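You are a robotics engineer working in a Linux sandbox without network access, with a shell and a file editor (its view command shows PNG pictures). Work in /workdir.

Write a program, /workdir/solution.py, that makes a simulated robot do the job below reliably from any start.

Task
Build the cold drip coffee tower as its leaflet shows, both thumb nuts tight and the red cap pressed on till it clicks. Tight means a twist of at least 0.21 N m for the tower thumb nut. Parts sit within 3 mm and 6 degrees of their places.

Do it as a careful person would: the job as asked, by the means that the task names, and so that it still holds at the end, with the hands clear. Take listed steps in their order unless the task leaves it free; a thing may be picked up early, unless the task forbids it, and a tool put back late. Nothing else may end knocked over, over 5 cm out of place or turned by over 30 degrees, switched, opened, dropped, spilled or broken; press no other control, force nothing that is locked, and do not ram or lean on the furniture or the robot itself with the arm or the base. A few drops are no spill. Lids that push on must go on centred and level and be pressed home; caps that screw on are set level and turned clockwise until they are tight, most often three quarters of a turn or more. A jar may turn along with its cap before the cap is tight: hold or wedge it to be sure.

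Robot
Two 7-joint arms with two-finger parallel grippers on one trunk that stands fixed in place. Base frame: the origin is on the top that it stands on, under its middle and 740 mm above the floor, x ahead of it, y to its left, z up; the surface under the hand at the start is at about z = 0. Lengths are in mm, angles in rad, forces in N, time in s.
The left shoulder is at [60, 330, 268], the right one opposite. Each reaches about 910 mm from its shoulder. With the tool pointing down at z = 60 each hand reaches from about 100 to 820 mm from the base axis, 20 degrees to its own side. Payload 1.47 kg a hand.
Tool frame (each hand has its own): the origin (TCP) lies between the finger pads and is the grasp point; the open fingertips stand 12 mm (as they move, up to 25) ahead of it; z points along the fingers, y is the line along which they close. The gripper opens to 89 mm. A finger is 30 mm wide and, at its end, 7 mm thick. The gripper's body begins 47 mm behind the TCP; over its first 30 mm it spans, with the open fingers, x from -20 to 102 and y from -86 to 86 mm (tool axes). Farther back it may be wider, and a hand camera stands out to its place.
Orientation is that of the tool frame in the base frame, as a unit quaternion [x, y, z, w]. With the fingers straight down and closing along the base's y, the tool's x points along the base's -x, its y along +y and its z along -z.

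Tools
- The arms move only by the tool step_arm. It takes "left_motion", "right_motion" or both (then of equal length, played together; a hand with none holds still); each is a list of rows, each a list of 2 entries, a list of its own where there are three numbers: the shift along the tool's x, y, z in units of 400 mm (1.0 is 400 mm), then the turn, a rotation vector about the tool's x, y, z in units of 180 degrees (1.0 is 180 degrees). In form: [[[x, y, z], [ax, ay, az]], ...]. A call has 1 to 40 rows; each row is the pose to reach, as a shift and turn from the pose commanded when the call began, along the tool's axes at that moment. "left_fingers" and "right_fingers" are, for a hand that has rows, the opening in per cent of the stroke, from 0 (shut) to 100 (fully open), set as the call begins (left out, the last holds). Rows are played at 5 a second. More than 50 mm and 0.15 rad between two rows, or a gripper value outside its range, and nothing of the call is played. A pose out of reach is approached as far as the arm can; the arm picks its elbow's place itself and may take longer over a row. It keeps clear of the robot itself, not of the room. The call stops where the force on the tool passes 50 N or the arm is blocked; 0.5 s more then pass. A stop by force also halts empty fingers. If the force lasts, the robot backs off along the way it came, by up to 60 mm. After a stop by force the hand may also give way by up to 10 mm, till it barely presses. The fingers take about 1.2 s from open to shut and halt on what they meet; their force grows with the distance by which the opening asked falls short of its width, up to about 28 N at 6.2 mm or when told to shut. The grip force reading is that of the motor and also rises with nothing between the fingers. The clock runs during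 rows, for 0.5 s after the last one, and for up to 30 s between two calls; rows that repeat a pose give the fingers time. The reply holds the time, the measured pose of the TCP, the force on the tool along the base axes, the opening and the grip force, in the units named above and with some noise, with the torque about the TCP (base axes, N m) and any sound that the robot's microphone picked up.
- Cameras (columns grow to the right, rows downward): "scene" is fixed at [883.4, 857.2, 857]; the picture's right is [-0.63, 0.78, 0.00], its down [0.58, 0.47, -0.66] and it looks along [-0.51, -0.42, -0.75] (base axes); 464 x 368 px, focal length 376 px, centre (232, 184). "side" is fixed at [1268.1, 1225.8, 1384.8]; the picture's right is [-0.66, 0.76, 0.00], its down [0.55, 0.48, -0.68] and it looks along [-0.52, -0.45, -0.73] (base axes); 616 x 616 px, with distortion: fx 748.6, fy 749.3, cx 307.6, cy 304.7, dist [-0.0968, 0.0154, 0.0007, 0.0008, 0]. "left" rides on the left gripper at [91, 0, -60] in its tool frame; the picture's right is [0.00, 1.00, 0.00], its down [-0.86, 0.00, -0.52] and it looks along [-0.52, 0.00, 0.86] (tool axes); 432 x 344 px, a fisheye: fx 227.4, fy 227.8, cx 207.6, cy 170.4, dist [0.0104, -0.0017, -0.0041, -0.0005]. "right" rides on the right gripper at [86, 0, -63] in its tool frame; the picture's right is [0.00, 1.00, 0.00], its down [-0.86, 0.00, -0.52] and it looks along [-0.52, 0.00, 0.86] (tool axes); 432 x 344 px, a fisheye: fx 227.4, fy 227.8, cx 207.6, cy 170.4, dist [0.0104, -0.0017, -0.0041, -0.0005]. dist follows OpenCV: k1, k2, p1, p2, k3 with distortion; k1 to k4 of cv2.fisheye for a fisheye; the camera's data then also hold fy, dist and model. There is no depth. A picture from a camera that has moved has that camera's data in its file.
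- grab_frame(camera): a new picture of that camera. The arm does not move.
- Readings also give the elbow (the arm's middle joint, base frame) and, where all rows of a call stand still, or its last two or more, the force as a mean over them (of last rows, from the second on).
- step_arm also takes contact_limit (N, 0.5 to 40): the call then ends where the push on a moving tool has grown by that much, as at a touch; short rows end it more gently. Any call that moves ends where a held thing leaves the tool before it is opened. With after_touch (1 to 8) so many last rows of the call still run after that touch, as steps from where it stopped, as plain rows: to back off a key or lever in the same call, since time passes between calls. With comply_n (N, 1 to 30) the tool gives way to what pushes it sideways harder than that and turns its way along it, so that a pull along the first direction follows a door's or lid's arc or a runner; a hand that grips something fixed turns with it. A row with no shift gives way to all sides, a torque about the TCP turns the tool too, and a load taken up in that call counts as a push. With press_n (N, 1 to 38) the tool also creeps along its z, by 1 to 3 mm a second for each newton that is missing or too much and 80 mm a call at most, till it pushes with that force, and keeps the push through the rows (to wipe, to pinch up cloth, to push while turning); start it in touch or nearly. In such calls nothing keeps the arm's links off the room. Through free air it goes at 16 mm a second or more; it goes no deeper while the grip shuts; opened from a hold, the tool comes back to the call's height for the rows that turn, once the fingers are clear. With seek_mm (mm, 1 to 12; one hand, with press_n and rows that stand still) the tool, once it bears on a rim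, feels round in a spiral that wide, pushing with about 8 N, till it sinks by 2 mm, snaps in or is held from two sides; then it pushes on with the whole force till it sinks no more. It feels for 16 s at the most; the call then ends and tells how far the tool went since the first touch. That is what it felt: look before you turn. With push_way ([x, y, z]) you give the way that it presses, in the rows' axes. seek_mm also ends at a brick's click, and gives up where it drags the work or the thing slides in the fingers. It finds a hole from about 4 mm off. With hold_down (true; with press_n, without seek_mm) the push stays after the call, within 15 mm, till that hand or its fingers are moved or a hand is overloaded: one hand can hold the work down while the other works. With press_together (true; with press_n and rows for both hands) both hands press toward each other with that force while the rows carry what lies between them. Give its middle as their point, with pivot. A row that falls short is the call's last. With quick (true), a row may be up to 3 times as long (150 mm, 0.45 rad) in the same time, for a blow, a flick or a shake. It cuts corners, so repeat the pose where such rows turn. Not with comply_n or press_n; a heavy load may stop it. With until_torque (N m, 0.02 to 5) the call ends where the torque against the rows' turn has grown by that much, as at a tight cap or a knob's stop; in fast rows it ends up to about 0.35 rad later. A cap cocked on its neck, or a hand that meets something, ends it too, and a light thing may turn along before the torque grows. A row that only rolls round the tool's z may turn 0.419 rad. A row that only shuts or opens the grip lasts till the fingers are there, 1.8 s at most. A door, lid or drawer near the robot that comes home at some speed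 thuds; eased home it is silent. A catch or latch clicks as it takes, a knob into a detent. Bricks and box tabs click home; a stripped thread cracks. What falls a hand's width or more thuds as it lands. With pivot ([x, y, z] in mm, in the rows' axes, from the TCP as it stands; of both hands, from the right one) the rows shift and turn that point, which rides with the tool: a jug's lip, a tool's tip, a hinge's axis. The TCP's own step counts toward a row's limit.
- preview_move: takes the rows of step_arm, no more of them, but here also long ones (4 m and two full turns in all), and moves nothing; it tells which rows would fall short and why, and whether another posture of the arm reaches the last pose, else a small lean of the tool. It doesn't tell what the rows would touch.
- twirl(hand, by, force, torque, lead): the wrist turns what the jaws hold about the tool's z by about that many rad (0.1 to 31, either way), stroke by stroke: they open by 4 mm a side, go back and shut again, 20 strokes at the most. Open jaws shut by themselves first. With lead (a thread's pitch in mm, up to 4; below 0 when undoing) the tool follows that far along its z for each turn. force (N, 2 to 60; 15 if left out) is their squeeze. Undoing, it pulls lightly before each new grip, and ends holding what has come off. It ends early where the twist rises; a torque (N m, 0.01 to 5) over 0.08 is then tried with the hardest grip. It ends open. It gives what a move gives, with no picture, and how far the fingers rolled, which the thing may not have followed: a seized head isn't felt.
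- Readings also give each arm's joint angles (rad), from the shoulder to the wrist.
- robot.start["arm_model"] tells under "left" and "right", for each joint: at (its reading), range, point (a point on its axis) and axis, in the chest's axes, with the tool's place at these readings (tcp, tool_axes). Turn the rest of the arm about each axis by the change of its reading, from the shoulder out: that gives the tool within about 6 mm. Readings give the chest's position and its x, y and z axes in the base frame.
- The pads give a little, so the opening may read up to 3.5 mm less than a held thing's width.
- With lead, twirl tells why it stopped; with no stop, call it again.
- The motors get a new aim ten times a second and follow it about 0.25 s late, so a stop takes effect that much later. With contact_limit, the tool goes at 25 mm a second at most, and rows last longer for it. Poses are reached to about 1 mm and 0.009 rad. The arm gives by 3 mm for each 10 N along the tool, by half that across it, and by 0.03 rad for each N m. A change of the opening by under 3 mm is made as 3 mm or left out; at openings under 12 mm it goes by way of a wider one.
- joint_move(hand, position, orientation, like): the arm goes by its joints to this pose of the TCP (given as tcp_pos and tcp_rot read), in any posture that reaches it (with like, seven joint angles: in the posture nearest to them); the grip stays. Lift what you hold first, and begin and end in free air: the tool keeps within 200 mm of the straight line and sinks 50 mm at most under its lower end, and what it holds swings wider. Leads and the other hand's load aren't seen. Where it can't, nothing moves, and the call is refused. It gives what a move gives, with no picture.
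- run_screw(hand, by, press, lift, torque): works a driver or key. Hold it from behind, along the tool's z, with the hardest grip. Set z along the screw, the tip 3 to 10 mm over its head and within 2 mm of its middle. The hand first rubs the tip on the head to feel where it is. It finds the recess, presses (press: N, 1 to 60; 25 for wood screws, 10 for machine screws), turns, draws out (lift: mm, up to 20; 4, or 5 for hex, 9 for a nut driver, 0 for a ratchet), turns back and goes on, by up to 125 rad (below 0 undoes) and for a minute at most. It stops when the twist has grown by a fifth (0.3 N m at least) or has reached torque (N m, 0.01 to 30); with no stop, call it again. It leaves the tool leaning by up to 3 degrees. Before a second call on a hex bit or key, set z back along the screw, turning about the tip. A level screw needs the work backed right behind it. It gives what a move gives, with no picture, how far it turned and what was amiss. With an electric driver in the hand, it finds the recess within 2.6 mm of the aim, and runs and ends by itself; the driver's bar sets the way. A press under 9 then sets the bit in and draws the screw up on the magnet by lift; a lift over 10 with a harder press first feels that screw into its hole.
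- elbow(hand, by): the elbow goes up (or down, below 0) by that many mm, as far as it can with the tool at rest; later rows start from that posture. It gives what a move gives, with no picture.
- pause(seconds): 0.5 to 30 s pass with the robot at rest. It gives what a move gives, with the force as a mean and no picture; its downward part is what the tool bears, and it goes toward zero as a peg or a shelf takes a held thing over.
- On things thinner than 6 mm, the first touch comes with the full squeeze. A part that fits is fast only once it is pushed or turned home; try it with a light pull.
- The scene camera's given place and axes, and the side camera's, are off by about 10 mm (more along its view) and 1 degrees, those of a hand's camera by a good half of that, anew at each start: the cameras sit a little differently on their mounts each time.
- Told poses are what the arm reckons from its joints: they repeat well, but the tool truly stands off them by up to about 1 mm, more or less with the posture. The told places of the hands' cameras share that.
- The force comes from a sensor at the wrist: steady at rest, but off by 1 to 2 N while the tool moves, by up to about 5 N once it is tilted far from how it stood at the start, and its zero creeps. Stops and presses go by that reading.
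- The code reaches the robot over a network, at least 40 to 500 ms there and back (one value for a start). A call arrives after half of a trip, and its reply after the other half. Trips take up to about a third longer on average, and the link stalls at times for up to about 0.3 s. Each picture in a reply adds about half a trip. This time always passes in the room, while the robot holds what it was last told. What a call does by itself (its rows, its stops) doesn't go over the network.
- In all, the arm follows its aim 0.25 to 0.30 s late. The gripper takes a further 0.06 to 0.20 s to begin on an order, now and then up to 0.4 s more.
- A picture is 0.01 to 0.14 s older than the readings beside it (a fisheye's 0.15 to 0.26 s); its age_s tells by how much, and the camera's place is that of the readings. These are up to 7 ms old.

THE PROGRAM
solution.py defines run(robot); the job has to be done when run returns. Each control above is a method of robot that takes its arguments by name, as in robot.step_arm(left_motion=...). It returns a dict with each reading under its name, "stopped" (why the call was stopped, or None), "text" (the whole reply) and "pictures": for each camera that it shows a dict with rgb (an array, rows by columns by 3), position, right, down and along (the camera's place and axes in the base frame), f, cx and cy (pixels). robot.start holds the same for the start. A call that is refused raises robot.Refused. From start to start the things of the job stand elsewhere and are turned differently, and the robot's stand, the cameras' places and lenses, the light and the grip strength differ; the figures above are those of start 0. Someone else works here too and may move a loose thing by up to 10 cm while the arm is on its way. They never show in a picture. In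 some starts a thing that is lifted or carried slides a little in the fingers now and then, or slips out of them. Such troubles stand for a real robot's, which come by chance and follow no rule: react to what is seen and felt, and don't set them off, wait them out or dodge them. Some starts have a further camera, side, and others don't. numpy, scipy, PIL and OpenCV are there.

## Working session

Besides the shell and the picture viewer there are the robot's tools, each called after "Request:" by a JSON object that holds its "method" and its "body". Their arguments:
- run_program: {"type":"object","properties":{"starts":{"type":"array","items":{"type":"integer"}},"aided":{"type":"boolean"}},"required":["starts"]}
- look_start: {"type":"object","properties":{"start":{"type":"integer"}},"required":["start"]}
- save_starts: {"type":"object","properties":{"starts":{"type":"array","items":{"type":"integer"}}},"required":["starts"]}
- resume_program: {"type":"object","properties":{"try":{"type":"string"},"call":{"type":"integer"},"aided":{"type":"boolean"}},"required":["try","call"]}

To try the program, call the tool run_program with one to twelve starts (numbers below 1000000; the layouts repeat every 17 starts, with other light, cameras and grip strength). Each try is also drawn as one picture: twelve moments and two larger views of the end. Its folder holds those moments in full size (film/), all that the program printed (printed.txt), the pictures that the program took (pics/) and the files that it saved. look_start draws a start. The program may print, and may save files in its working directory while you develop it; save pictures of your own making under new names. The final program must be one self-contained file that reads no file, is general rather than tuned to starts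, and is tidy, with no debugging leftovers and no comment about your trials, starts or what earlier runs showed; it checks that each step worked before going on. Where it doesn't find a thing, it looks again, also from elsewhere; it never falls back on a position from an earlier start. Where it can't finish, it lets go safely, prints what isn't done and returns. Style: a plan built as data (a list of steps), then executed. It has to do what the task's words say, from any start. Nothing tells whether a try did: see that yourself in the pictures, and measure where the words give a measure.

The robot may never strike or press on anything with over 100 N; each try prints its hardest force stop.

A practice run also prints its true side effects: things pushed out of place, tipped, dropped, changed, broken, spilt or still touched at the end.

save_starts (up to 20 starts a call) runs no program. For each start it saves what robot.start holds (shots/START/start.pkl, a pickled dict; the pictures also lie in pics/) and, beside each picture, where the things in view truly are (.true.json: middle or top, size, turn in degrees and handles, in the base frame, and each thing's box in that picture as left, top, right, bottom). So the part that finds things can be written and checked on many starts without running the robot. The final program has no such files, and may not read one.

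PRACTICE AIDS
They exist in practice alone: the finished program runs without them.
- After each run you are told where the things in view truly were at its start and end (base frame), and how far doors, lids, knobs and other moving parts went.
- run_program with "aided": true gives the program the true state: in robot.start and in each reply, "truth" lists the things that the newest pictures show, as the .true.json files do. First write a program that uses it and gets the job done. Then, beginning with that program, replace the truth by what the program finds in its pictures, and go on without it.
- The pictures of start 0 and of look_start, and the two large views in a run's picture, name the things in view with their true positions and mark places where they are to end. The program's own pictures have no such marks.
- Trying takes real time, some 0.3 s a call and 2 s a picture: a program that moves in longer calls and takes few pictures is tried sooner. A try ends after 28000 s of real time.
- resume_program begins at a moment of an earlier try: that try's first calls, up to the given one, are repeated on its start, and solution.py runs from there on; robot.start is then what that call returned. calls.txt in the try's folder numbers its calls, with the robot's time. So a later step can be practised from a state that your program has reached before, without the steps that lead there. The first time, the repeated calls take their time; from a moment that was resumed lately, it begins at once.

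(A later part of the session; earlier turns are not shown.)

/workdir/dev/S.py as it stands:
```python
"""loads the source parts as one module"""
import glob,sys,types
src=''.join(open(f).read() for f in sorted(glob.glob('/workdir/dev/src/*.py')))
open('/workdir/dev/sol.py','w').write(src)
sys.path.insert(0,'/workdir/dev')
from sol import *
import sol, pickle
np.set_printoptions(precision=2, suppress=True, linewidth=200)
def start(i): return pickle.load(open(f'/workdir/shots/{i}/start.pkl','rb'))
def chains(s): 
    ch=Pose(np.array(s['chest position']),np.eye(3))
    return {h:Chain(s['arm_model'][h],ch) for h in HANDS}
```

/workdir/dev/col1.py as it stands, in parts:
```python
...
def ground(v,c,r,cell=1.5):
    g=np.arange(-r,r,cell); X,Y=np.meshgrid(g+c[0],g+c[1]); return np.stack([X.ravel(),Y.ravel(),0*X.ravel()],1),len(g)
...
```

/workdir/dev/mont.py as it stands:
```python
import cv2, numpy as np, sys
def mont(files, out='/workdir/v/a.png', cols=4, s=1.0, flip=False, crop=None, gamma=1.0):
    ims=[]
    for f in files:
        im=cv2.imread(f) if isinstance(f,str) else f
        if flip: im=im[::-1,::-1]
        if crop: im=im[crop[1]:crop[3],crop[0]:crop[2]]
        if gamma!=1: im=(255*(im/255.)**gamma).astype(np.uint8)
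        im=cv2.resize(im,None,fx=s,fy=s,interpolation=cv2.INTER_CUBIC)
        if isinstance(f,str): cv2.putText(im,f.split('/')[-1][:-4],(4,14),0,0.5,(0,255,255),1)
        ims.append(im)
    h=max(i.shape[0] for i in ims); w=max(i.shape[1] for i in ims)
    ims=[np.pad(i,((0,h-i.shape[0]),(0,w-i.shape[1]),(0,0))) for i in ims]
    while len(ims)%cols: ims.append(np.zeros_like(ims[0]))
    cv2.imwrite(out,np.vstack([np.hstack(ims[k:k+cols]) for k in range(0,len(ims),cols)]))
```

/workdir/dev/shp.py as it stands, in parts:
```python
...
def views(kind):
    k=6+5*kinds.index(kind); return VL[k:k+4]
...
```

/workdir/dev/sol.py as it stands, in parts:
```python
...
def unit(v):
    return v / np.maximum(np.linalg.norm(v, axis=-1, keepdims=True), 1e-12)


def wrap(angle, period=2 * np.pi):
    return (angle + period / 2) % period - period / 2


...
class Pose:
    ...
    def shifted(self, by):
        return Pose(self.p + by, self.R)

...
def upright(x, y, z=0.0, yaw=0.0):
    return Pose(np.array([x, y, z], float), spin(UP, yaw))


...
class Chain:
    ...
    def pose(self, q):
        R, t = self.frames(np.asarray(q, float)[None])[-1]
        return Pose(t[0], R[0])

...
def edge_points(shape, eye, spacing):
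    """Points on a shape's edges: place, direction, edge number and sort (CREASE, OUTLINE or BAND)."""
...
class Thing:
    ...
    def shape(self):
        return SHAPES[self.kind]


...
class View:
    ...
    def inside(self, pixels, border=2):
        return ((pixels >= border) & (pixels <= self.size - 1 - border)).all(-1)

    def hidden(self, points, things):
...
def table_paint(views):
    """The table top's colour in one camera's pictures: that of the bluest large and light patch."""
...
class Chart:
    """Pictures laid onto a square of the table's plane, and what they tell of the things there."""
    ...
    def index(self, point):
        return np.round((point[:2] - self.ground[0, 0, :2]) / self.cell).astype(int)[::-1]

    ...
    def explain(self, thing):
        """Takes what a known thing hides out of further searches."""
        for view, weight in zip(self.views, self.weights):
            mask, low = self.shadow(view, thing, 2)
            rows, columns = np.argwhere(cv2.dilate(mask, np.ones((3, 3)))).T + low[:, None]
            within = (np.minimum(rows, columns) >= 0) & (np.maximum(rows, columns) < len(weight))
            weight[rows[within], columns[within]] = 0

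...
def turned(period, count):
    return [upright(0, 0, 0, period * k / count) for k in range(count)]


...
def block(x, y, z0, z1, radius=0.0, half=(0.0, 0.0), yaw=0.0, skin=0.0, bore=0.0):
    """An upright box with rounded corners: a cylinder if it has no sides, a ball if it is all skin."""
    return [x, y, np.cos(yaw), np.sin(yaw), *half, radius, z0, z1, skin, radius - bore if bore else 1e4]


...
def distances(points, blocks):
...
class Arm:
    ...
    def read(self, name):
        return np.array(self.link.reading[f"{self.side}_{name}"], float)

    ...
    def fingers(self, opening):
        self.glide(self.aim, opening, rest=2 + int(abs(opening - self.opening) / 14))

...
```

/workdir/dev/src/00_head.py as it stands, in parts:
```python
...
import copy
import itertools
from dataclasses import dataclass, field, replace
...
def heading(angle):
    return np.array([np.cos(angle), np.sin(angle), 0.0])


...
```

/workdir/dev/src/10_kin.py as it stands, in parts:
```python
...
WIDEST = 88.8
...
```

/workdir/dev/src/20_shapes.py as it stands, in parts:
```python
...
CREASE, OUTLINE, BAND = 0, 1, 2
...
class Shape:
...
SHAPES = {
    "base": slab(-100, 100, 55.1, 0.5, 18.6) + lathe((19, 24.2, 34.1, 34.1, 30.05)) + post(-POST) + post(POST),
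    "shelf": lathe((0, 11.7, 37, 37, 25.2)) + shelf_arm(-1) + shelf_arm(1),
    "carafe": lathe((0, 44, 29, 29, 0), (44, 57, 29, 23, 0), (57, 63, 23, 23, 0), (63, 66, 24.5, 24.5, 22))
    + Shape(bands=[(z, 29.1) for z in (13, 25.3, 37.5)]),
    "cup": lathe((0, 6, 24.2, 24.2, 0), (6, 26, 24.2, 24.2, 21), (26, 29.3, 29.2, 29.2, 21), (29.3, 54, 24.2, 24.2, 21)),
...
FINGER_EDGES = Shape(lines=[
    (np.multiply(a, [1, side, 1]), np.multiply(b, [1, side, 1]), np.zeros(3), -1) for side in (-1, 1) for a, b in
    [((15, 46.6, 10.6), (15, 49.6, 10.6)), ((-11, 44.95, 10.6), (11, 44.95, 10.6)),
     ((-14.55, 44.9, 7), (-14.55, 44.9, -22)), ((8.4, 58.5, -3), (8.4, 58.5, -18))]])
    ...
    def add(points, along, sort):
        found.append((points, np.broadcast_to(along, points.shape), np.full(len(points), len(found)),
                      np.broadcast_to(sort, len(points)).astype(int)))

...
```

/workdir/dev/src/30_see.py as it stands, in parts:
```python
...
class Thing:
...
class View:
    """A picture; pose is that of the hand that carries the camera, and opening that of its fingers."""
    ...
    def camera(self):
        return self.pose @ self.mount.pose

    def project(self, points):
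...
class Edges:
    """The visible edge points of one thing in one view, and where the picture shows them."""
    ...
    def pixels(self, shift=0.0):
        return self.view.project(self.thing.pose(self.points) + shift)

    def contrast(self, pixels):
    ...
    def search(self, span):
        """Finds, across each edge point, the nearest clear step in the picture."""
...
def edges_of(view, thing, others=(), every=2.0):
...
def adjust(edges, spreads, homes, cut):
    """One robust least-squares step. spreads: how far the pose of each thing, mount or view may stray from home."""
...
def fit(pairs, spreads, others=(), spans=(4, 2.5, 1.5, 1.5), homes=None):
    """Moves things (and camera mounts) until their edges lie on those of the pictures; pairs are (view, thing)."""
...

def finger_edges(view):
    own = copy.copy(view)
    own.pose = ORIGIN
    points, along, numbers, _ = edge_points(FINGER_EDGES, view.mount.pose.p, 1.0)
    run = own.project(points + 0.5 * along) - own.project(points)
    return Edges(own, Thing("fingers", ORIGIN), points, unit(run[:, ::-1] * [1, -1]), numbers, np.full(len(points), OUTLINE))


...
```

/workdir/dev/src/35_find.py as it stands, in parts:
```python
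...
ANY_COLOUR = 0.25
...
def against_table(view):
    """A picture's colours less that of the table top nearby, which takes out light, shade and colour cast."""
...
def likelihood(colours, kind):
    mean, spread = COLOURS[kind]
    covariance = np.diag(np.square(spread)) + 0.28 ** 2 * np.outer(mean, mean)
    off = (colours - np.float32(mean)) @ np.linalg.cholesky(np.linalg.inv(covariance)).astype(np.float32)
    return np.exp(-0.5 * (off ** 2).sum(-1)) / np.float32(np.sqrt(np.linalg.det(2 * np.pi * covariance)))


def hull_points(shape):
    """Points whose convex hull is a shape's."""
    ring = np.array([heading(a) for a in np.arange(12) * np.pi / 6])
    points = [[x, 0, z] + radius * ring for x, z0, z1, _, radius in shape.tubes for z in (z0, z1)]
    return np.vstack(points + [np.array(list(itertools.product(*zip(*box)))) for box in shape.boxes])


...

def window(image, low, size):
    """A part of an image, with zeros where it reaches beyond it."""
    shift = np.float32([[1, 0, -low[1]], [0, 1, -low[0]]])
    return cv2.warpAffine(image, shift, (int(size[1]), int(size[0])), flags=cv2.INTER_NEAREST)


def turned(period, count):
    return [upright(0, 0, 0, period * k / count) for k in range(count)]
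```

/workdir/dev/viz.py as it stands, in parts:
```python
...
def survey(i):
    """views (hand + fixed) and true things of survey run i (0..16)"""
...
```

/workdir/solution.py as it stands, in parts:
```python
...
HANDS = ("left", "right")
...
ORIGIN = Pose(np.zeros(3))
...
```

View /workdir/v/a.png

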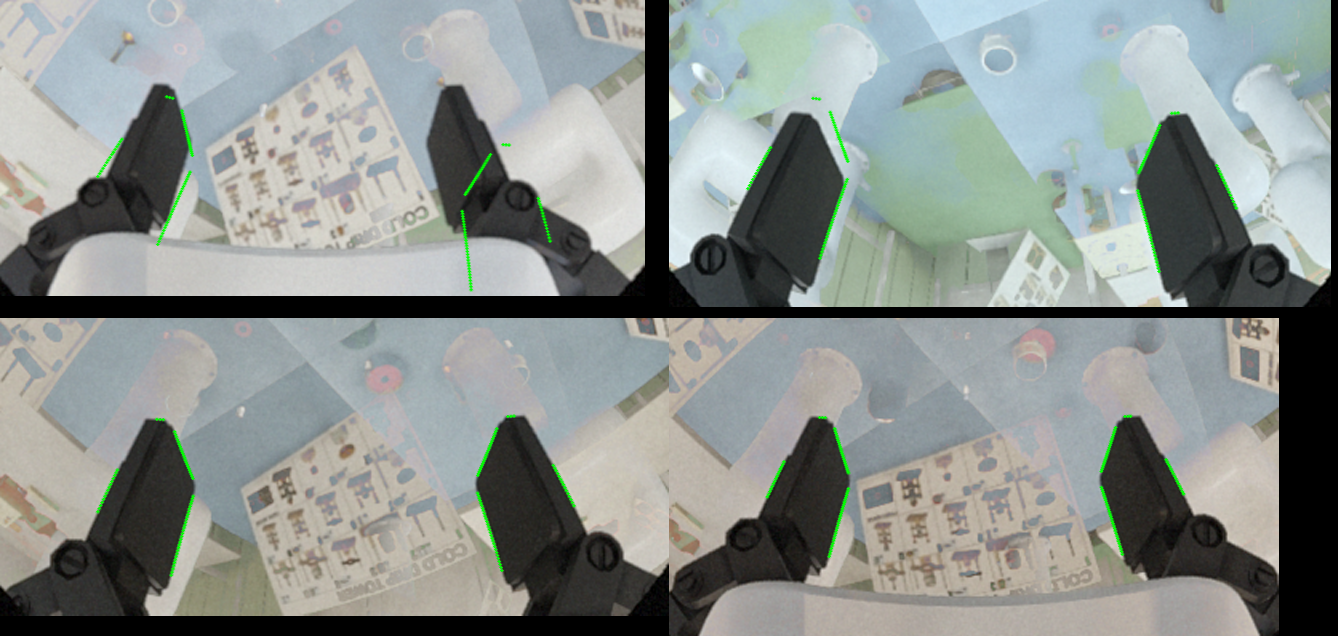

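```bash
cd /workdir/dev; python - <<'E'
s=open('src/30_see.py').read()
a=s.index('def finger_edges(view):')
s=s[:a]+'''def finger_edges(views, blur=0.01):
    """The edges of the open fingers, on a picture made of the lightest background that the views have."""
    rgb = cv2.GaussianBlur(np.max([view.rgb for view in views if view.opening > WIDEST - 1], 0), (0, 0), blur)
    view = View(views[0].lens | {"rgb": rgb}, views[0].mount)
    points, along, numbers, _ = edge_points(FINGER_EDGES, view.camera.p, 0.5)
    run = view.project(points + 0.5 * along) - view.project(points)
    return Edges(view, Thing("fingers", ORIGIN), points, unit(run[:, ::-1] * [1, -1]), numbers, np.full(len(points), OUTLINE))


def standing(thing, stray):
    """How far a thing that stands on the table may stray from its pose in a fit."""
    return np.array([stray, stray, 0.3, 0, 0, stray / 100 * (thing.kind in ("base", "shelf"))])


MOUNT_SPREAD = np.repeat([6, 0.012], 3)


def place_camera(views):
    """Finds roughly how a camera sits on its hand, from where it shows the open fingers."""
    mount = views[0].mount
    edges = finger_edges(views, 2.5)
    shifts = np.array(list(itertools.product(np.arange(-22.0, 23, 2), repeat=3)))
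    merit = [edges.contrast(edges.pixels(-some[:, None])).sum(1) for some in np.array_split(shifts, 12)]
    mount.pose = mount.pose.shifted(shifts[np.concatenate(merit).argmax()])
    for span in (5, 3):
        edges = [finger_edges(views).search(span)]
        for cut in (1.5 * span, span, 0.8 * span):
            adjust(edges, {mount: MOUNT_SPREAD * [1, 1, 1, 0.2, 0.2, 0.2]}, {mount: mount.told}, cut)


def calibrate(views, things, spans=(4, 2.5, 1.5, 1.5)):
    """Refines a camera's mount and the things' places together, from the open fingers and from several sides."""
    mount = views[0].mount
    spreads = {thing: standing(thing, 30) for thing in things} | {view: np.repeat([0.4, 0.0012], 3) for view in views}
    homes = {key: key.pose for key in spreads} | {mount: mount.told}
    for span in spans:
        edges = [edges_of(view, thing, things) for view in views for thing in things
                 if np.linalg.norm(thing.pose.p - view.camera.p) < 750]
        edges = [e.search(span) for e in edges + [finger_edges(views)] if len(e.points) > 10]
        for cut in (1.5 * span, span, 0.8 * span):
            adjust(edges, spreads | {mount: MOUNT_SPREAD}, homes, cut)


'''
open('src/30_see.py','w').write(s)
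E
cat > f1.py <<'E'
from viz import *
import time
def prep(i):
    V,T,leaf,log=survey(i); V=V[:8]
    for h in HANDS:
        W=[v for v in V if v.hand==h]; m=W[0].mount; m.paint=table_paint(W); place_camera(W)
    return V,T,leaf
COUNT={'base':1,'shelf':2,'carafe':1,'cup':1,'sieve':1,'spreader':1,'sleeve':2,'nut':2,'jar':1,'valve':1,'lid':1,'cap':1}
if __name__=='__main__':
  for i in (map(int,sys.argv[1:]) if sys.argv[1:] else range(17)):
    V,T,leaf=prep(i); t0=time.time()
    C=Chart(V,(300,300),1000,8)
    bare=cv2.morphologyEx(C.bare.astype(np.uint8),cv2.MORPH_OPEN,np.ones((4,4)))
    n,lab,st,_=cv2.connectedComponentsWithStats(cv2.morphologyEx(bare,cv2.MORPH_CLOSE,np.ones((7,7)))); top=lab==1+st[1:,4].argmax()
    (cx,cy),(w,h),a=cv2.minAreaRect(np.float32(C.ground[top][:,:2]))
    table=np.array([block(cx,cy,-1,1,half=(w/2,h/2),yaw=np.radians(a))]); a=np.radians(a)+np.pi/2*(w<h); a=wrap(a-np.pi/2,np.pi)+np.pi/2
    robot=np.array([block(0,0,-9,9,55),block(60,330,-9,9,65),block(60,-330,-9,9,65)])
    ok=lambda C:(distances(C.ground,table)[...,0]<0)&(distances(C.ground,robot).min(-1)>0)
    F=C.search('leaflet',[upright(0,0,0,a+d) for d in np.radians(np.arange(-21,22,3))],ok(C)&~C.bare,2)
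    print(i,np.array([cx,cy,w,h,np.degrees(a)]),'leaflet',[(round(float(s),2),t.pose.p[:2],round(np.degrees(t.pose.yaw))) for s,t in F],leaf and (leaf['centre'][:2],leaf['yaw']),round(time.time()-t0,1))
    leaflet=max(F,key=lambda f:f[0])[1]
    robot=np.vstack([robot,block(*leaflet.pose.p[:2],-9,9,half=(210,96),yaw=leaflet.pose.yaw)])
    C=Chart(V,(cx,cy),770,3.5); al=ok(C); C.explain(leaflet); out=''
    for k,c in COUNT.items():
        F=sorted(C.search(k,turned(np.pi,15 if k in('base','shelf') else 1),al,c+(1 if k in('base','shelf') else 4)),key=lambda f:-f[0])
        err=lambda t:min(np.linalg.norm(t.pose.p-u.pose.p) for u in T if u.kind==k)
        near=lambda t:min(T,key=lambda u:np.linalg.norm(t.pose.p-u.pose.p))
        good=[(s,t) for s,t in F if err(t)<15]; bad=[(s,t) for s,t in F if err(t)>=15]
        out+=f" {k}:"+','.join(f"{s:.2f}" for s,t in good[:c])+('MISS' if len(good)<c else '')+(f"/{bad[0][0]:.2f}{near(bad[0][1]).kind[:3] if np.linalg.norm(near(bad[0][1]).pose.p-bad[0][1].pose.p)<50 else '?'}" if bad and bad[0][0]>0.15 else '')
        if k=='base': C.explain(F[0][1])
    print('  ',out,round(time.time()-t0,1),flush=True)
E
export OMP_NUM_THREADS=1 OPENBLAS_NUM_THREADS=1; (python f1.py 0 1 2 3 4 5 6 7 8 > o1.txt 2>&1 & python f1.py 9 10 11 12 13 14 15 16 > o2.txt 2>&1; wait); cat o1.txt o2.txt
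```

```text
0 [ 188.  360. 1464.  800.   90.] leaflet [(0.87, array([-12., 748.]), 93), (0.84, array([  4., 684.]), 81)] None 11.6
    base:0.71/0.70? shelf:MISS/0.51? carafe:0.79/0.70? cup:MISS/0.79? sieve:MISS/0.50? spreader:0.68/0.53? sleeve:0.71,0.68/0.50val nut:0.75MISS/0.71val jar:0.77/0.33? valve:0.70/0.48sle lid:0.82/0.48? cap:0.63 30.8
1 [ 192.  360. 1464.  792.   90.] leaflet [(0.87, array([-84., 676.]), 96), (0.86, array([-52., 628.]), 81)] None 12.6
    base:0.71 shelf:MISS/0.46? carafe:MISS/0.67? cup:MISS/0.83? sieve:MISS/0.55? spreader:0.82/0.61? sleeve:0.74,0.72/0.41val nut:0.75,0.75/0.71val jar:0.77/0.30? valve:0.68/0.50sle lid:0.84/0.49? cap:0.66/0.16sie 27.5
2 [ 188.  360. 1464.  800.   90.] leaflet [(0.86, array([-12., 708.]), 111), (0.87, array([-76., 772.]), 108)] ([36.0, 652.0], 100.0) 8.1
    base:0.66/0.40? shelf:MISS/0.46? carafe:MISS/0.67? cup:MISS/0.77? sieve:MISS/0.55? spreader:0.79/0.57? sleeve:0.75,0.71/0.49val nut:0.78,0.74/0.76val jar:0.74/0.41? valve:0.74/0.49sle lid:0.77/0.37? cap:0.56 25.3
3 [ 316.    336.   1453.81  797.62   45.  ] leaflet [(0.87, array([556., 940.]), 66), (0.85, array([508., 828.]), 66)] ([421.0, 658.0], 44.0) 8.2
    base:0.70 shelf:MISS/0.45? carafe:0.84/0.48? cup:MISS/0.76? sieve:MISS/0.51? spreader:0.85/0.62? sleeve:0.83,0.80/0.38val nut:0.87,0.79/0.62val jar:0.84/0.16? valve:0.66/0.59sle lid:0.83/0.42? cap:0.71/0.17sie 24.3
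4 [ 192.  356.  792. 1456.   90.] leaflet [(0.88, array([ 12., 820.]), 108), (0.89, array([-36., 932.]), 90)] ([58.0, 730.0], 95.0) 10.4
    base:0.76/0.43? shelf:MISS/0.57? carafe:0.84/0.52? cup:MISS/0.76? sieve:MISS/0.51? spreader:0.84/0.68? sleeve:0.83,0.78/0.50val nut:0.86,0.82/0.78val jar:0.78 valve:0.77/0.58sle lid:0.80/0.38? cap:0.72/0.15car 24.5
5 [  92.  156. 1456.  784.   90.] leaflet [(0.86, array([-172.,  340.]), 96), (0.81, array([-156.,  348.]), 102)] None 8.8
    base:0.60 shelf:MISS/0.47? carafe:0.82/0.71? cup:MISS/0.75? sieve:MISS/0.52? spreader:0.90/0.58? sleeve:0.87,0.87/0.49val nut:0.90,0.81/0.79val jar:0.82 valve:0.82/0.58sle lid:0.84/0.55? cap:0.84 26.9
6 [ 188.  360. 1480.  800.   90.] leaflet [(0.88, array([-44., 620.]), 102), (0.85, array([-84., 684.]), 111)] ([-43.0, 617.0], 102.0) 8.8
    base:0.73 shelf:MISS/0.56? carafe:0.83/0.66? cup:MISS/0.81? sieve:MISS/0.55? spreader:0.78/0.54? sleeve:0.74,0.70/0.54val nut:0.72,0.70/0.69val jar:0.79/0.51? valve:0.65/0.51nut lid:0.73/0.41? cap:0.61/0.17sie 24.1
7 [ 246.    266.   1459.47  797.62   45.  ] leaflet [(0.77, array([356., 708.]), 66), (0.81, array([324., 596.]), 51)] ([326.0, 602.0], 53.0) 10.3
    base:0.69 shelf:0.74MISS/0.33? carafe:0.83/0.34she cup:0.90/0.76? sieve:MISS/0.50? spreader:0.89/0.48? sleeve:0.86,0.81/0.47val nut:0.82,0.80/0.78val jar:0.78 valve:0.80/0.56sle lid:0.81/0.40? cap:0.63/0.17sie 26.4
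8 [ 187.89  356.6  1468.26  794.96   89.57] leaflet [(0.88, array([ 12., 708.]), 105), (0.86, array([-52., 812.]), 102)] ([43.0, 670.0], 96.0) 8.1
    base:0.70/0.51? shelf:MISS/0.45? carafe:0.87/0.71? cup:MISS/0.79? sieve:MISS/0.52? spreader:0.82/0.54? sleeve:0.85,0.85/0.48val nut:0.80,0.75/0.67val jar:0.81/0.55? valve:0.74/0.62sle lid:0.84/0.48? cap:0.75 19.6
9 [ 188.  352.  800. 1448.   90.] leaflet [(0.9, array([-12., 668.]), 90), (0.9, array([ 12., 636.]), 81)] ([13.0, 637.0], 82.0) 7.7
    base:0.70 shelf:MISS/0.52? carafe:0.75/0.37? cup:MISS/0.78? sieve:MISS/0.58? spreader:0.85/0.55? sleeve:0.75,0.66/0.44val nut:0.72,0.71/0.56val jar:0.73/0.39? valve:0.65/0.42nut lid:0.84/0.36? cap:0.60/0.16sie 25.4
10 [  80.   48. 1496.  808.   90.] leaflet [(0.82, array([-196.,  308.]), 87), (0.78, array([-164.,  316.]), 93)] None 9.9
    base:0.57 shelf:MISS/0.54? carafe:MISS/0.60? cup:MISS/0.78? sieve:MISS/0.44? spreader:0.87/0.51? sleeve:MISS/0.45val nut:MISS/0.40? jar:0.72 valve:MISS/0.32? lid:0.74/0.53? cap:0.61 25.8
11 [ 307.85  335.76 1489.33  812.58   45.31] leaflet [(0.87, array([612., 988.]), 66), (0.84, array([588., 884.]), 66)] ([449.0, 656.0], 42.0) 7.2
    base:0.71/0.46? shelf:MISS/0.54? carafe:0.79/0.58? cup:MISS/0.76? sieve:MISS/0.49? spreader:0.74/0.51? sleeve:0.68,0.66/0.47? nut:0.64,0.63/0.65val jar:0.74/0.15? valve:0.57/0.35nut lid:0.72/0.49? cap:0.49/0.17? 20.6
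12 [  88.  256.  792. 1464.   90.] leaflet [(0.89, array([-180.,  516.]), 99), (0.86, array([-156.,  492.]), 78)] ([-146.0, 489.0], 79.0) 11.5
    base:0.69/0.42? shelf:MISS/0.49? carafe:0.84/0.69? cup:MISS/0.76? sieve:MISS/0.64? spreader:0.88/0.62? sleeve:0.85,0.83/0.62val nut:0.84,0.82/0.81val jar:0.77 valve:0.86/0.54sle lid:0.82/0.53? cap:0.79/0.16sie 27.3
13 [ 188.  308. 1472.  800.   90.] leaflet [(0.87, array([-12., 740.]), 105), (0.88, array([ 36., 660.]), 93)] ([43.0, 659.0], 91.0) 9.5
    base:0.70 shelf:MISS/0.50? carafe:MISS/0.67? cup:MISS/0.80? sieve:MISS/0.50? spreader:0.79/0.63? sleeve:0.76,0.76/0.46val nut:0.77,0.68/0.72val jar:0.79/0.17? valve:0.72/0.52sle lid:0.82/0.30cup cap:0.62/0.18sie 23.4
14 [ 188.  368. 1480.  800.   90.] leaflet [(0.88, array([  4., 708.]), 99), (0.88, array([-44., 820.]), 111)] None 9.4
    base:MISS/0.66? shelf:MISS/0.58? carafe:MISS/0.68? cup:MISS/0.76? sieve:MISS/0.52? spreader:0.79/0.57? sleeve:0.46,0.32/0.40val nut:0.68,0.48/0.56sle jar:MISS/0.61? valve:0.52/0.24lid lid:0.70/0.46? cap:0.50 25.3
15 [ 192.  356. 1472.  792.   90.] leaflet [(0.88, array([-36., 668.]), 102), (0.88, array([-76., 756.]), 111)] None 11.4
    base:0.72/0.68? shelf:MISS/0.50? carafe:0.70/0.69? cup:MISS/0.77? sieve:MISS/0.54? spreader:0.82/0.62? sleeve:0.80,0.76/0.54val nut:0.76,0.75/0.74val jar:0.74/0.20? valve:0.72/0.59sle lid:0.83/0.45? cap:0.75 28.9
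16 [ 188.  364. 1456.  800.   90.] leaflet [(0.88, array([-12., 668.]), 99), (0.88, array([ 28., 636.]), 90)] None 10.1
    base:0.68/0.64? shelf:MISS/0.64? carafe:MISS/0.67? cup:MISS/0.77? sieve:0.65/0.53? spreader:0.83/0.68? sleeve:0.81,0.76/0.56val nut:0.90,0.82/0.75val jar:MISS/0.73? valve:0.85/0.55nut lid:0.91/0.33? cap:0.72/0.16sie 23.6
```

```bash
cd /workdir/dev; python - <<'E'
s=open('src/35_find.py').read()
a=s.index('def hull_points(shape):'); b=s.index('def window(image')
s=s[:a]+'''@functools.cache
def pieces(kind):
    """Sets of points whose convex hulls make up a shape."""
    ring = np.array([heading(a) for a in np.arange(13) * np.pi / 6])
    found = [np.array(list(itertools.product(*zip(*box)))) for box in SHAPES[kind].boxes]
    for x, z0, z1, bore, radius in SHAPES[kind].tubes:
        rings = np.array([[x, 0, z] + r * ring for z in (z0, z1) for r in (bore, radius)])
        found += [rings[:, k:k + 2].reshape(-1, 3) for k in range(12)] if kind == "shelf" and not x else [np.vstack(rings[1::2])]
    return found


class Chart:
    """Pictures laid onto a square of the table's plane, and what they tell of the things there."""

    def __init__(self, views, centre, reach, cell):
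        steps = np.arange(-reach, reach, cell)
        self.views, self.cell = views, cell
        self.ground = np.stack([*np.meshgrid(centre[0] + steps, centre[1] + steps), np.zeros((len(steps),) * 2)], 2)
        self.pixels, self.weights = [], []
        self.colours = [against_table(view) for view in views]
        for view in views:
            pixels, eye = view.project(self.ground), view.camera.p
            seen = view.inside(pixels)
            seen[seen] = ~view.hidden(self.ground[seen], [])
            self.pixels.append(pixels.astype(np.float32))
            self.weights.append(np.float32(seen * eye[2] * (cell * view.lens["f"]) ** 2
                                           / np.linalg.norm(self.ground - eye, axis=2) ** 3))
        self.bare = np.any([(weight > 0.003 * cell ** 2) & (table > 0.8)
                            for weight, (_, table) in zip(self.weights, self.shares("table"))], 0)

    def shares(self, kind):
        """For each picture, how surely each cell shows this kind's colour, and how surely the table's."""
        for colours, pixels in zip(self.colours, self.pixels):
            table = likelihood(colours, "table")
            own = likelihood(colours, kind) * (kind != "table")
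            yield tuple(cv2.remap(odds / (own + table + ANY_COLOUR), pixels, None, cv2.INTER_LINEAR) for odds in (own, table))

    def index(self, point):
        """Column and row of the cell at a point."""
        return np.round((point[..., :2] - self.ground[0, 0, :2]) / self.cell).astype(int)

    def shadow(self, view, thing, border):
        """The cells that a thing hides in a picture, as a mask, and the mask's first column and row."""
        eye, parts = view.camera.p, pieces(thing.kind)
        corners = thing.pose(np.vstack(parts))
        cast = eye + (corners - eye) * (eye[2] / np.maximum(eye[2] - corners[:, 2:], 0.3 * eye[2]))
        low = self.index(cast.min(0)) - border
        size = self.index(cast.max(0)) + border + 1 - low
        fine = np.zeros(3 * size[::-1], np.uint8)
        cast = np.int32(3 * ((cast[:, :2] - self.ground[0, 0, :2]) / self.cell - low) + 1.5)
        for points in np.split(cast, np.cumsum([len(part) for part in parts])[:-1]):
            cv2.fillConvexPoly(fine, cv2.convexHull(points), 255)
        return cv2.resize(fine, tuple(size), interpolation=cv2.INTER_AREA) / np.float32(255), low

    def explain(self, thing):
        """Takes what a known thing hides out of further searches."""
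        for view, weight in zip(self.views, self.weights):
            mask, low = self.shadow(view, thing, 2)
            weight *= 1 - window(cv2.dilate(mask, np.ones((3, 3))), -low, weight.shape)

    def match(self, thing, layers, span):
        """Slides a thing's outline over the pictures; gives its best score (1 at most) and its pose there."""
        slide, rim = round(span / self.cell), max(3, round(10 / self.cell))
        sums = np.zeros((4, 2 * slide + 1, 2 * slide + 1), np.float32)
        for view, layer in zip(self.views, layers):
            if window(layer, self.index(thing.pose.p) - slide, sums.shape[1:])[..., 2].any():
                mask, low = self.shadow(view, thing, rim + 1)
                ring = cv2.dilate(mask, np.ones((2 * rim + 1,) * 2)) - cv2.dilate(mask, np.ones((3, 3)))
                gain, own, weight = cv2.split(window(layer, low - slide, np.add(mask.shape, 2 * slide)))
                sums += [cv2.matchTemplate(*pair, cv2.TM_CCORR)
                         for pair in ((gain, mask), (weight, mask), (own, ring), (weight, ring))]
        gain, area, spill, around = sums
        score = gain / np.maximum(area + 15, 0.6 * area.max()) - spill / (around + 1)
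        best = np.unravel_index(score.argmax(), score.shape)
        return score[best], thing.pose.shifted(self.cell * np.array([best[1] - slide, best[0] - slide, 0]))

    def search(self, kind, stances, allowed, count):
        """The likeliest places of a kind among the allowed cells: (score, thing). stances: its poses at the origin."""
        layers = [cv2.merge([(own - table) * weight, own * weight, weight])
                  for weight, (own, table) in zip(self.weights, self.shares(kind))]
        size = np.ptp(np.vstack(pieces(kind)), axis=0)[:2].mean()
        _, own, weight = cv2.split(sum(layers))
        own = own / (weight + 0.002 * self.cell ** 2) * allowed * cv2.dilate(np.float32(~self.bare), np.ones((3, 3)))
        near, far = (cv2.GaussianBlur(own, (0, 0), share * size / self.cell) for share in (0.25, 0.7))
        heat, span = near - far, 15 + 0.4 * size
        found = []
        while len(found) < count and heat.max() > 0.02:
            seed = self.ground[np.unravel_index(heat.argmax(), heat.shape)]
            score, pose = max((self.match(Thing(kind, stance.shifted(seed)), layers, span) for stance in stances),
                              key=lambda trial: trial[0])
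            for place in (seed, pose.p):
                heat[np.linalg.norm(self.ground - place, axis=2) < 10 + 0.6 * size] = 0
            found.append((score, Thing(kind, pose)))
        return found


def window(image, low, shape):
    """A part of an image from a column and row on, with zeros where it reaches beyond the image."""
    shift = np.float32([[1, 0, -low[0]], [0, 1, -low[1]]])
    return cv2.warpAffine(image, shift, (int(shape[1]), int(shape[0])), flags=cv2.INTER_NEAREST)


'''+s[s.index('def turned('):]
open('src/35_find.py','w').write(s)
E
sed -i 's/^import itertools$/import functools\nimport itertools/' src/00_head.py
sed -i "s/C.index(p)\[::-1\]/C.index(p)/; s/ok(C)&~C.bare,2)/ok(C),2)/; s/c+(1 if k in('base','shelf') else 4)/c+(2 if k in('base','shelf') else 4)/" f1.py
cat > par.sh <<'E'
#!/bin/bash
# par.sh script args... : splits the args over two processes
export OMP_NUM_THREADS=1 OPENBLAS_NUM_THREADS=1 OPENCV_FOR_THREADS_NUM=1
s=$1; shift; a=("$@"); [ ${#a[@]} = 0 ] && a=($(seq 0 16)); h=$(( (${#a[@]}+1)/2 ))
python $s ${a[@]:0:h} > /tmp/o1.txt 2>&1 &
[ ${#a[@]} -gt 1 ] && python $s ${a[@]:h} > /tmp/o2.txt 2>&1 || : ; wait; cat /tmp/o1.txt; [ ${#a[@]} -gt 1 ] && cat /tmp/o2.txt
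E
chmod +x par.sh; ./par.sh f1.py
```

```text
0 [ 188.  360. 1464.  800.   90.] leaflet [(0.38, array([ 28., 772.]), 81), (0.67, array([ 20., 692.]), 78)] None 5.9
    base:0.60 shelf:0.70,0.64 carafe:0.66 cup:0.75/0.30? sieve:0.65/0.30cup spreader:0.70/0.27? sleeve:0.70,0.69/0.48val nut:0.76,0.50/0.62val jar:0.74/0.20? valve:0.68/0.52sle lid:0.82/0.24cup cap:0.64/0.15sie 25.7
1 [ 192.  360. 1464.  792.   90.] leaflet [(0.69, array([-52., 628.]), 81), (0.48, array([-44., 684.]), 81)] None 5.4
    base:0.59 shelf:0.79,0.67 carafe:0.72 cup:0.81 sieve:0.78/0.29cup spreader:0.82/0.36? sleeve:0.78,0.72/0.41val nut:0.80,0.76/0.69val jar:0.75/0.36? valve:0.70/0.58sle lid:0.83/0.29cup cap:0.71/0.22sie 27.2
2 [ 188.  360. 1464.  800.   90.] leaflet [(0.8, array([ 28., 652.]), 99), (0.4, array([ 12., 732.]), 102)] ([36.0, 652.0], 100.0) 6.4
    base:0.53 shelf:0.71,0.66 carafe:0.64 cup:0.78/0.19? sieve:0.64/0.26cup spreader:0.80/0.25cup sleeve:0.78,0.72/0.47val nut:0.78,0.73/0.70val jar:0.74/0.39? valve:0.73/0.56sle lid:0.75/0.22cup cap:0.64/0.17sie 26.3
3 [ 316.    336.   1453.81  797.62   45.  ] leaflet [(0.43, array([492., 740.]), 48), (0.66, array([428., 660.]), 42)] ([421.0, 658.0], 44.0) 6.1
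    base:0.63 shelf:0.85,0.81 carafe:0.86 cup:0.76 sieve:0.64/0.32cup spreader:0.86/0.25? sleeve:0.84,0.81/0.38val nut:0.87,0.82/0.62val jar:0.82/0.16? valve:0.73/0.62sle lid:0.84/0.41cup cap:0.73/0.20sie 28.6
4 [ 192.  356.  792. 1456.   90.] leaflet [(0.49, array([ 52., 764.]), 96), (0.24, array([ 68., 708.]), 90)] ([58.0, 730.0], 95.0) 6.9
    base:0.74 shelf:0.73,0.73/0.17? carafe:0.87 cup:0.92/0.42? sieve:0.79/0.51? spreader:0.86/0.29? sleeve:0.82,0.81/0.47val nut:0.86,0.85/0.72val jar:0.77 valve:0.78/0.62sle lid:0.79/0.24? cap:0.81/0.18sie 26.8
5 [  92.  156. 1456.  784.   90.] leaflet [(0.54, array([-148.,  348.]), 99), (0.39, array([-164.,  388.]), 105)] None 6.8
    base:0.44 shelf:0.86,0.77 carafe:0.81 cup:0.88/0.16spr sieve:0.78/0.28cup spreader:0.90/0.26? sleeve:0.87,0.86/0.46val nut:0.90,0.85/0.73val jar:0.79 valve:0.84/0.61sle lid:0.85/0.22? cap:0.85/0.19sie 27.7
6 [ 188.  360. 1480.  800.   90.] leaflet [(0.75, array([-44., 628.]), 102), (0.47, array([-60., 676.]), 102)] ([-43.0, 617.0], 102.0) 5.8
    base:0.65 shelf:0.72,0.67 carafe:0.81 cup:0.77/0.25? sieve:0.70/0.33cup spreader:0.82/0.45? sleeve:0.76,0.74/0.51nut nut:0.75,0.71/0.66val jar:0.79/0.41? valve:0.70/0.55sle lid:0.73/0.30? cap:0.64/0.22sie 25.5
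7 [ 246.    266.   1459.47  797.62   45.  ] leaflet [(0.81, array([332., 604.]), 51), (0.44, array([356., 652.]), 57)] ([326.0, 602.0], 53.0) 7.1
    base:0.56 shelf:0.75,0.71 carafe:0.87 cup:0.88 sieve:0.81/0.34cup spreader:0.87/0.30cup sleeve:0.86,0.82/0.47val nut:0.84,0.83/0.78val jar:0.79 valve:0.83/0.61sle lid:0.83/0.22cup cap:0.65/0.22sie 27.1
8 [ 187.89  356.6  1468.26  794.96   89.57] leaflet [(0.81, array([ 44., 676.]), 96), (0.39, array([ 28., 740.]), 99)] ([43.0, 670.0], 96.0) 5.0
    base:0.62 shelf:0.83,0.67 carafe:0.85 cup:0.84/0.28? sieve:0.74/0.33cup spreader:0.68/0.25cup sleeve:0.86,0.85/0.48val nut:0.86,0.83/0.67val jar:0.77/0.19? valve:0.77/0.64sle lid:0.83/0.24cup cap:0.78/0.19sie 21.8
9 [ 188.  352.  800. 1448.   90.] leaflet [(0.82, array([ 12., 644.]), 81), (0.44, array([ 20., 692.]), 81)] ([13.0, 637.0], 82.0) 6.4
    base:0.59 shelf:0.69,0.68 carafe:0.70 cup:0.83/0.18? sieve:0.59/0.33cup spreader:0.85/0.42? sleeve:0.79,0.69/0.46val nut:0.77,0.74/0.56val jar:0.48/0.41? valve:0.66/0.56sle lid:0.81/0.29cup cap:0.61/0.20sie 26.7
10 [  80.   48. 1496.  808.   90.] leaflet [(0.54, array([-164.,  308.]), 93), (0.37, array([-172.,  348.]), 96)] None 6.9
    base:0.44 shelf:0.73,0.59 carafe:MISS/0.20jar cup:0.77/0.17? sieve:0.66/0.27cup spreader:0.89/0.22? sleeve:0.68,0.64/0.41val nut:0.69,0.69/0.58val jar:0.73 valve:0.64/0.48sle lid:0.72/0.35? cap:0.65/0.21sie 28.6
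11 [ 307.85  335.76 1489.33  812.58   45.31] leaflet [(0.38, array([580., 796.]), 48), (0.81, array([452., 660.]), 42)] ([449.0, 656.0], 42.0) 6.1
    base:0.67 shelf:0.70,0.69/0.21? carafe:0.76 cup:0.81 sieve:0.65/0.32cup spreader:0.72/0.20? sleeve:0.67,0.64/0.39val nut:0.65,0.62/0.61val jar:0.76/0.15? valve:0.61/0.46sle lid:0.77/0.23cup cap:0.50/0.18sie 28.4
12 [  88.  256.  792. 1464.   90.] leaflet [(0.71, array([-148.,  500.]), 78), (0.52, array([-140.,  548.]), 78)] ([-146.0, 489.0], 79.0) 6.2
    base:0.63 shelf:0.82,0.77 carafe:0.84 cup:0.86/0.18? sieve:0.67/0.32cup spreader:0.88/0.24? sleeve:0.87,0.80/0.61val nut:0.87,0.80/0.79val jar:0.78 valve:0.86/0.59sle lid:0.88/0.43? cap:0.81/0.22sie 26.1
13 [ 188.  308. 1472.  800.   90.] leaflet [(0.4, array([ 36., 724.]), 93), (0.65, array([ 44., 668.]), 90)] ([43.0, 659.0], 91.0) 5.9
    base:0.55 shelf:0.68,0.68 carafe:MISS/0.31jar cup:0.80/0.17? sieve:0.68/0.32cup spreader:0.84/0.28? sleeve:0.77,0.76/0.46val nut:0.78,0.77/0.67val jar:0.80 valve:0.73/0.54sle lid:0.79/0.25cup cap:0.67/0.24sie 26.2
14 [ 188.  368. 1480.  800.   90.] leaflet [(0.79, array([ 28., 684.]), 90), (0.38, array([ 28., 748.]), 93)] None 6.0
    base:0.55/0.34? shelf:0.58,0.57/0.25? carafe:MISS/0.32? cup:0.76/0.33? sieve:0.53/0.29cup spreader:0.79/0.30? sleeve:0.52,0.50/0.38val nut:0.68,0.54/0.52sle jar:0.66/0.20? valve:0.55/0.37sle lid:0.72/0.24cup cap:0.55 23.2
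15 [ 192.  356. 1472.  792.   90.] leaflet [(0.79, array([-20., 660.]), 96), (0.46, array([-36., 708.]), 99)] None 5.9
    base:0.65 shelf:0.81,0.80/0.15? carafe:0.53 cup:0.82 sieve:0.74/0.29cup spreader:0.86/0.29cup sleeve:0.83,0.79/0.51val nut:0.81,0.79/0.70val jar:0.75/0.27? valve:0.75/0.61sle lid:0.82/0.28cup cap:0.79/0.18sie 26.8
16 [ 188.  364. 1456.  800.   90.] leaflet [(0.83, array([ 28., 636.]), 87), (0.44, array([ 28., 684.]), 87)] None 6.4
    base:0.64 shelf:0.76,0.75/0.22? carafe:0.73 cup:0.83/0.31? sieve:0.62/0.32cup spreader:0.81/0.28? sleeve:0.82,0.81/0.56val nut:0.88,0.83/0.73val jar:0.73/0.24? valve:0.86/0.61nut lid:0.86/0.21cup cap:0.72/0.20sie 26.5
```

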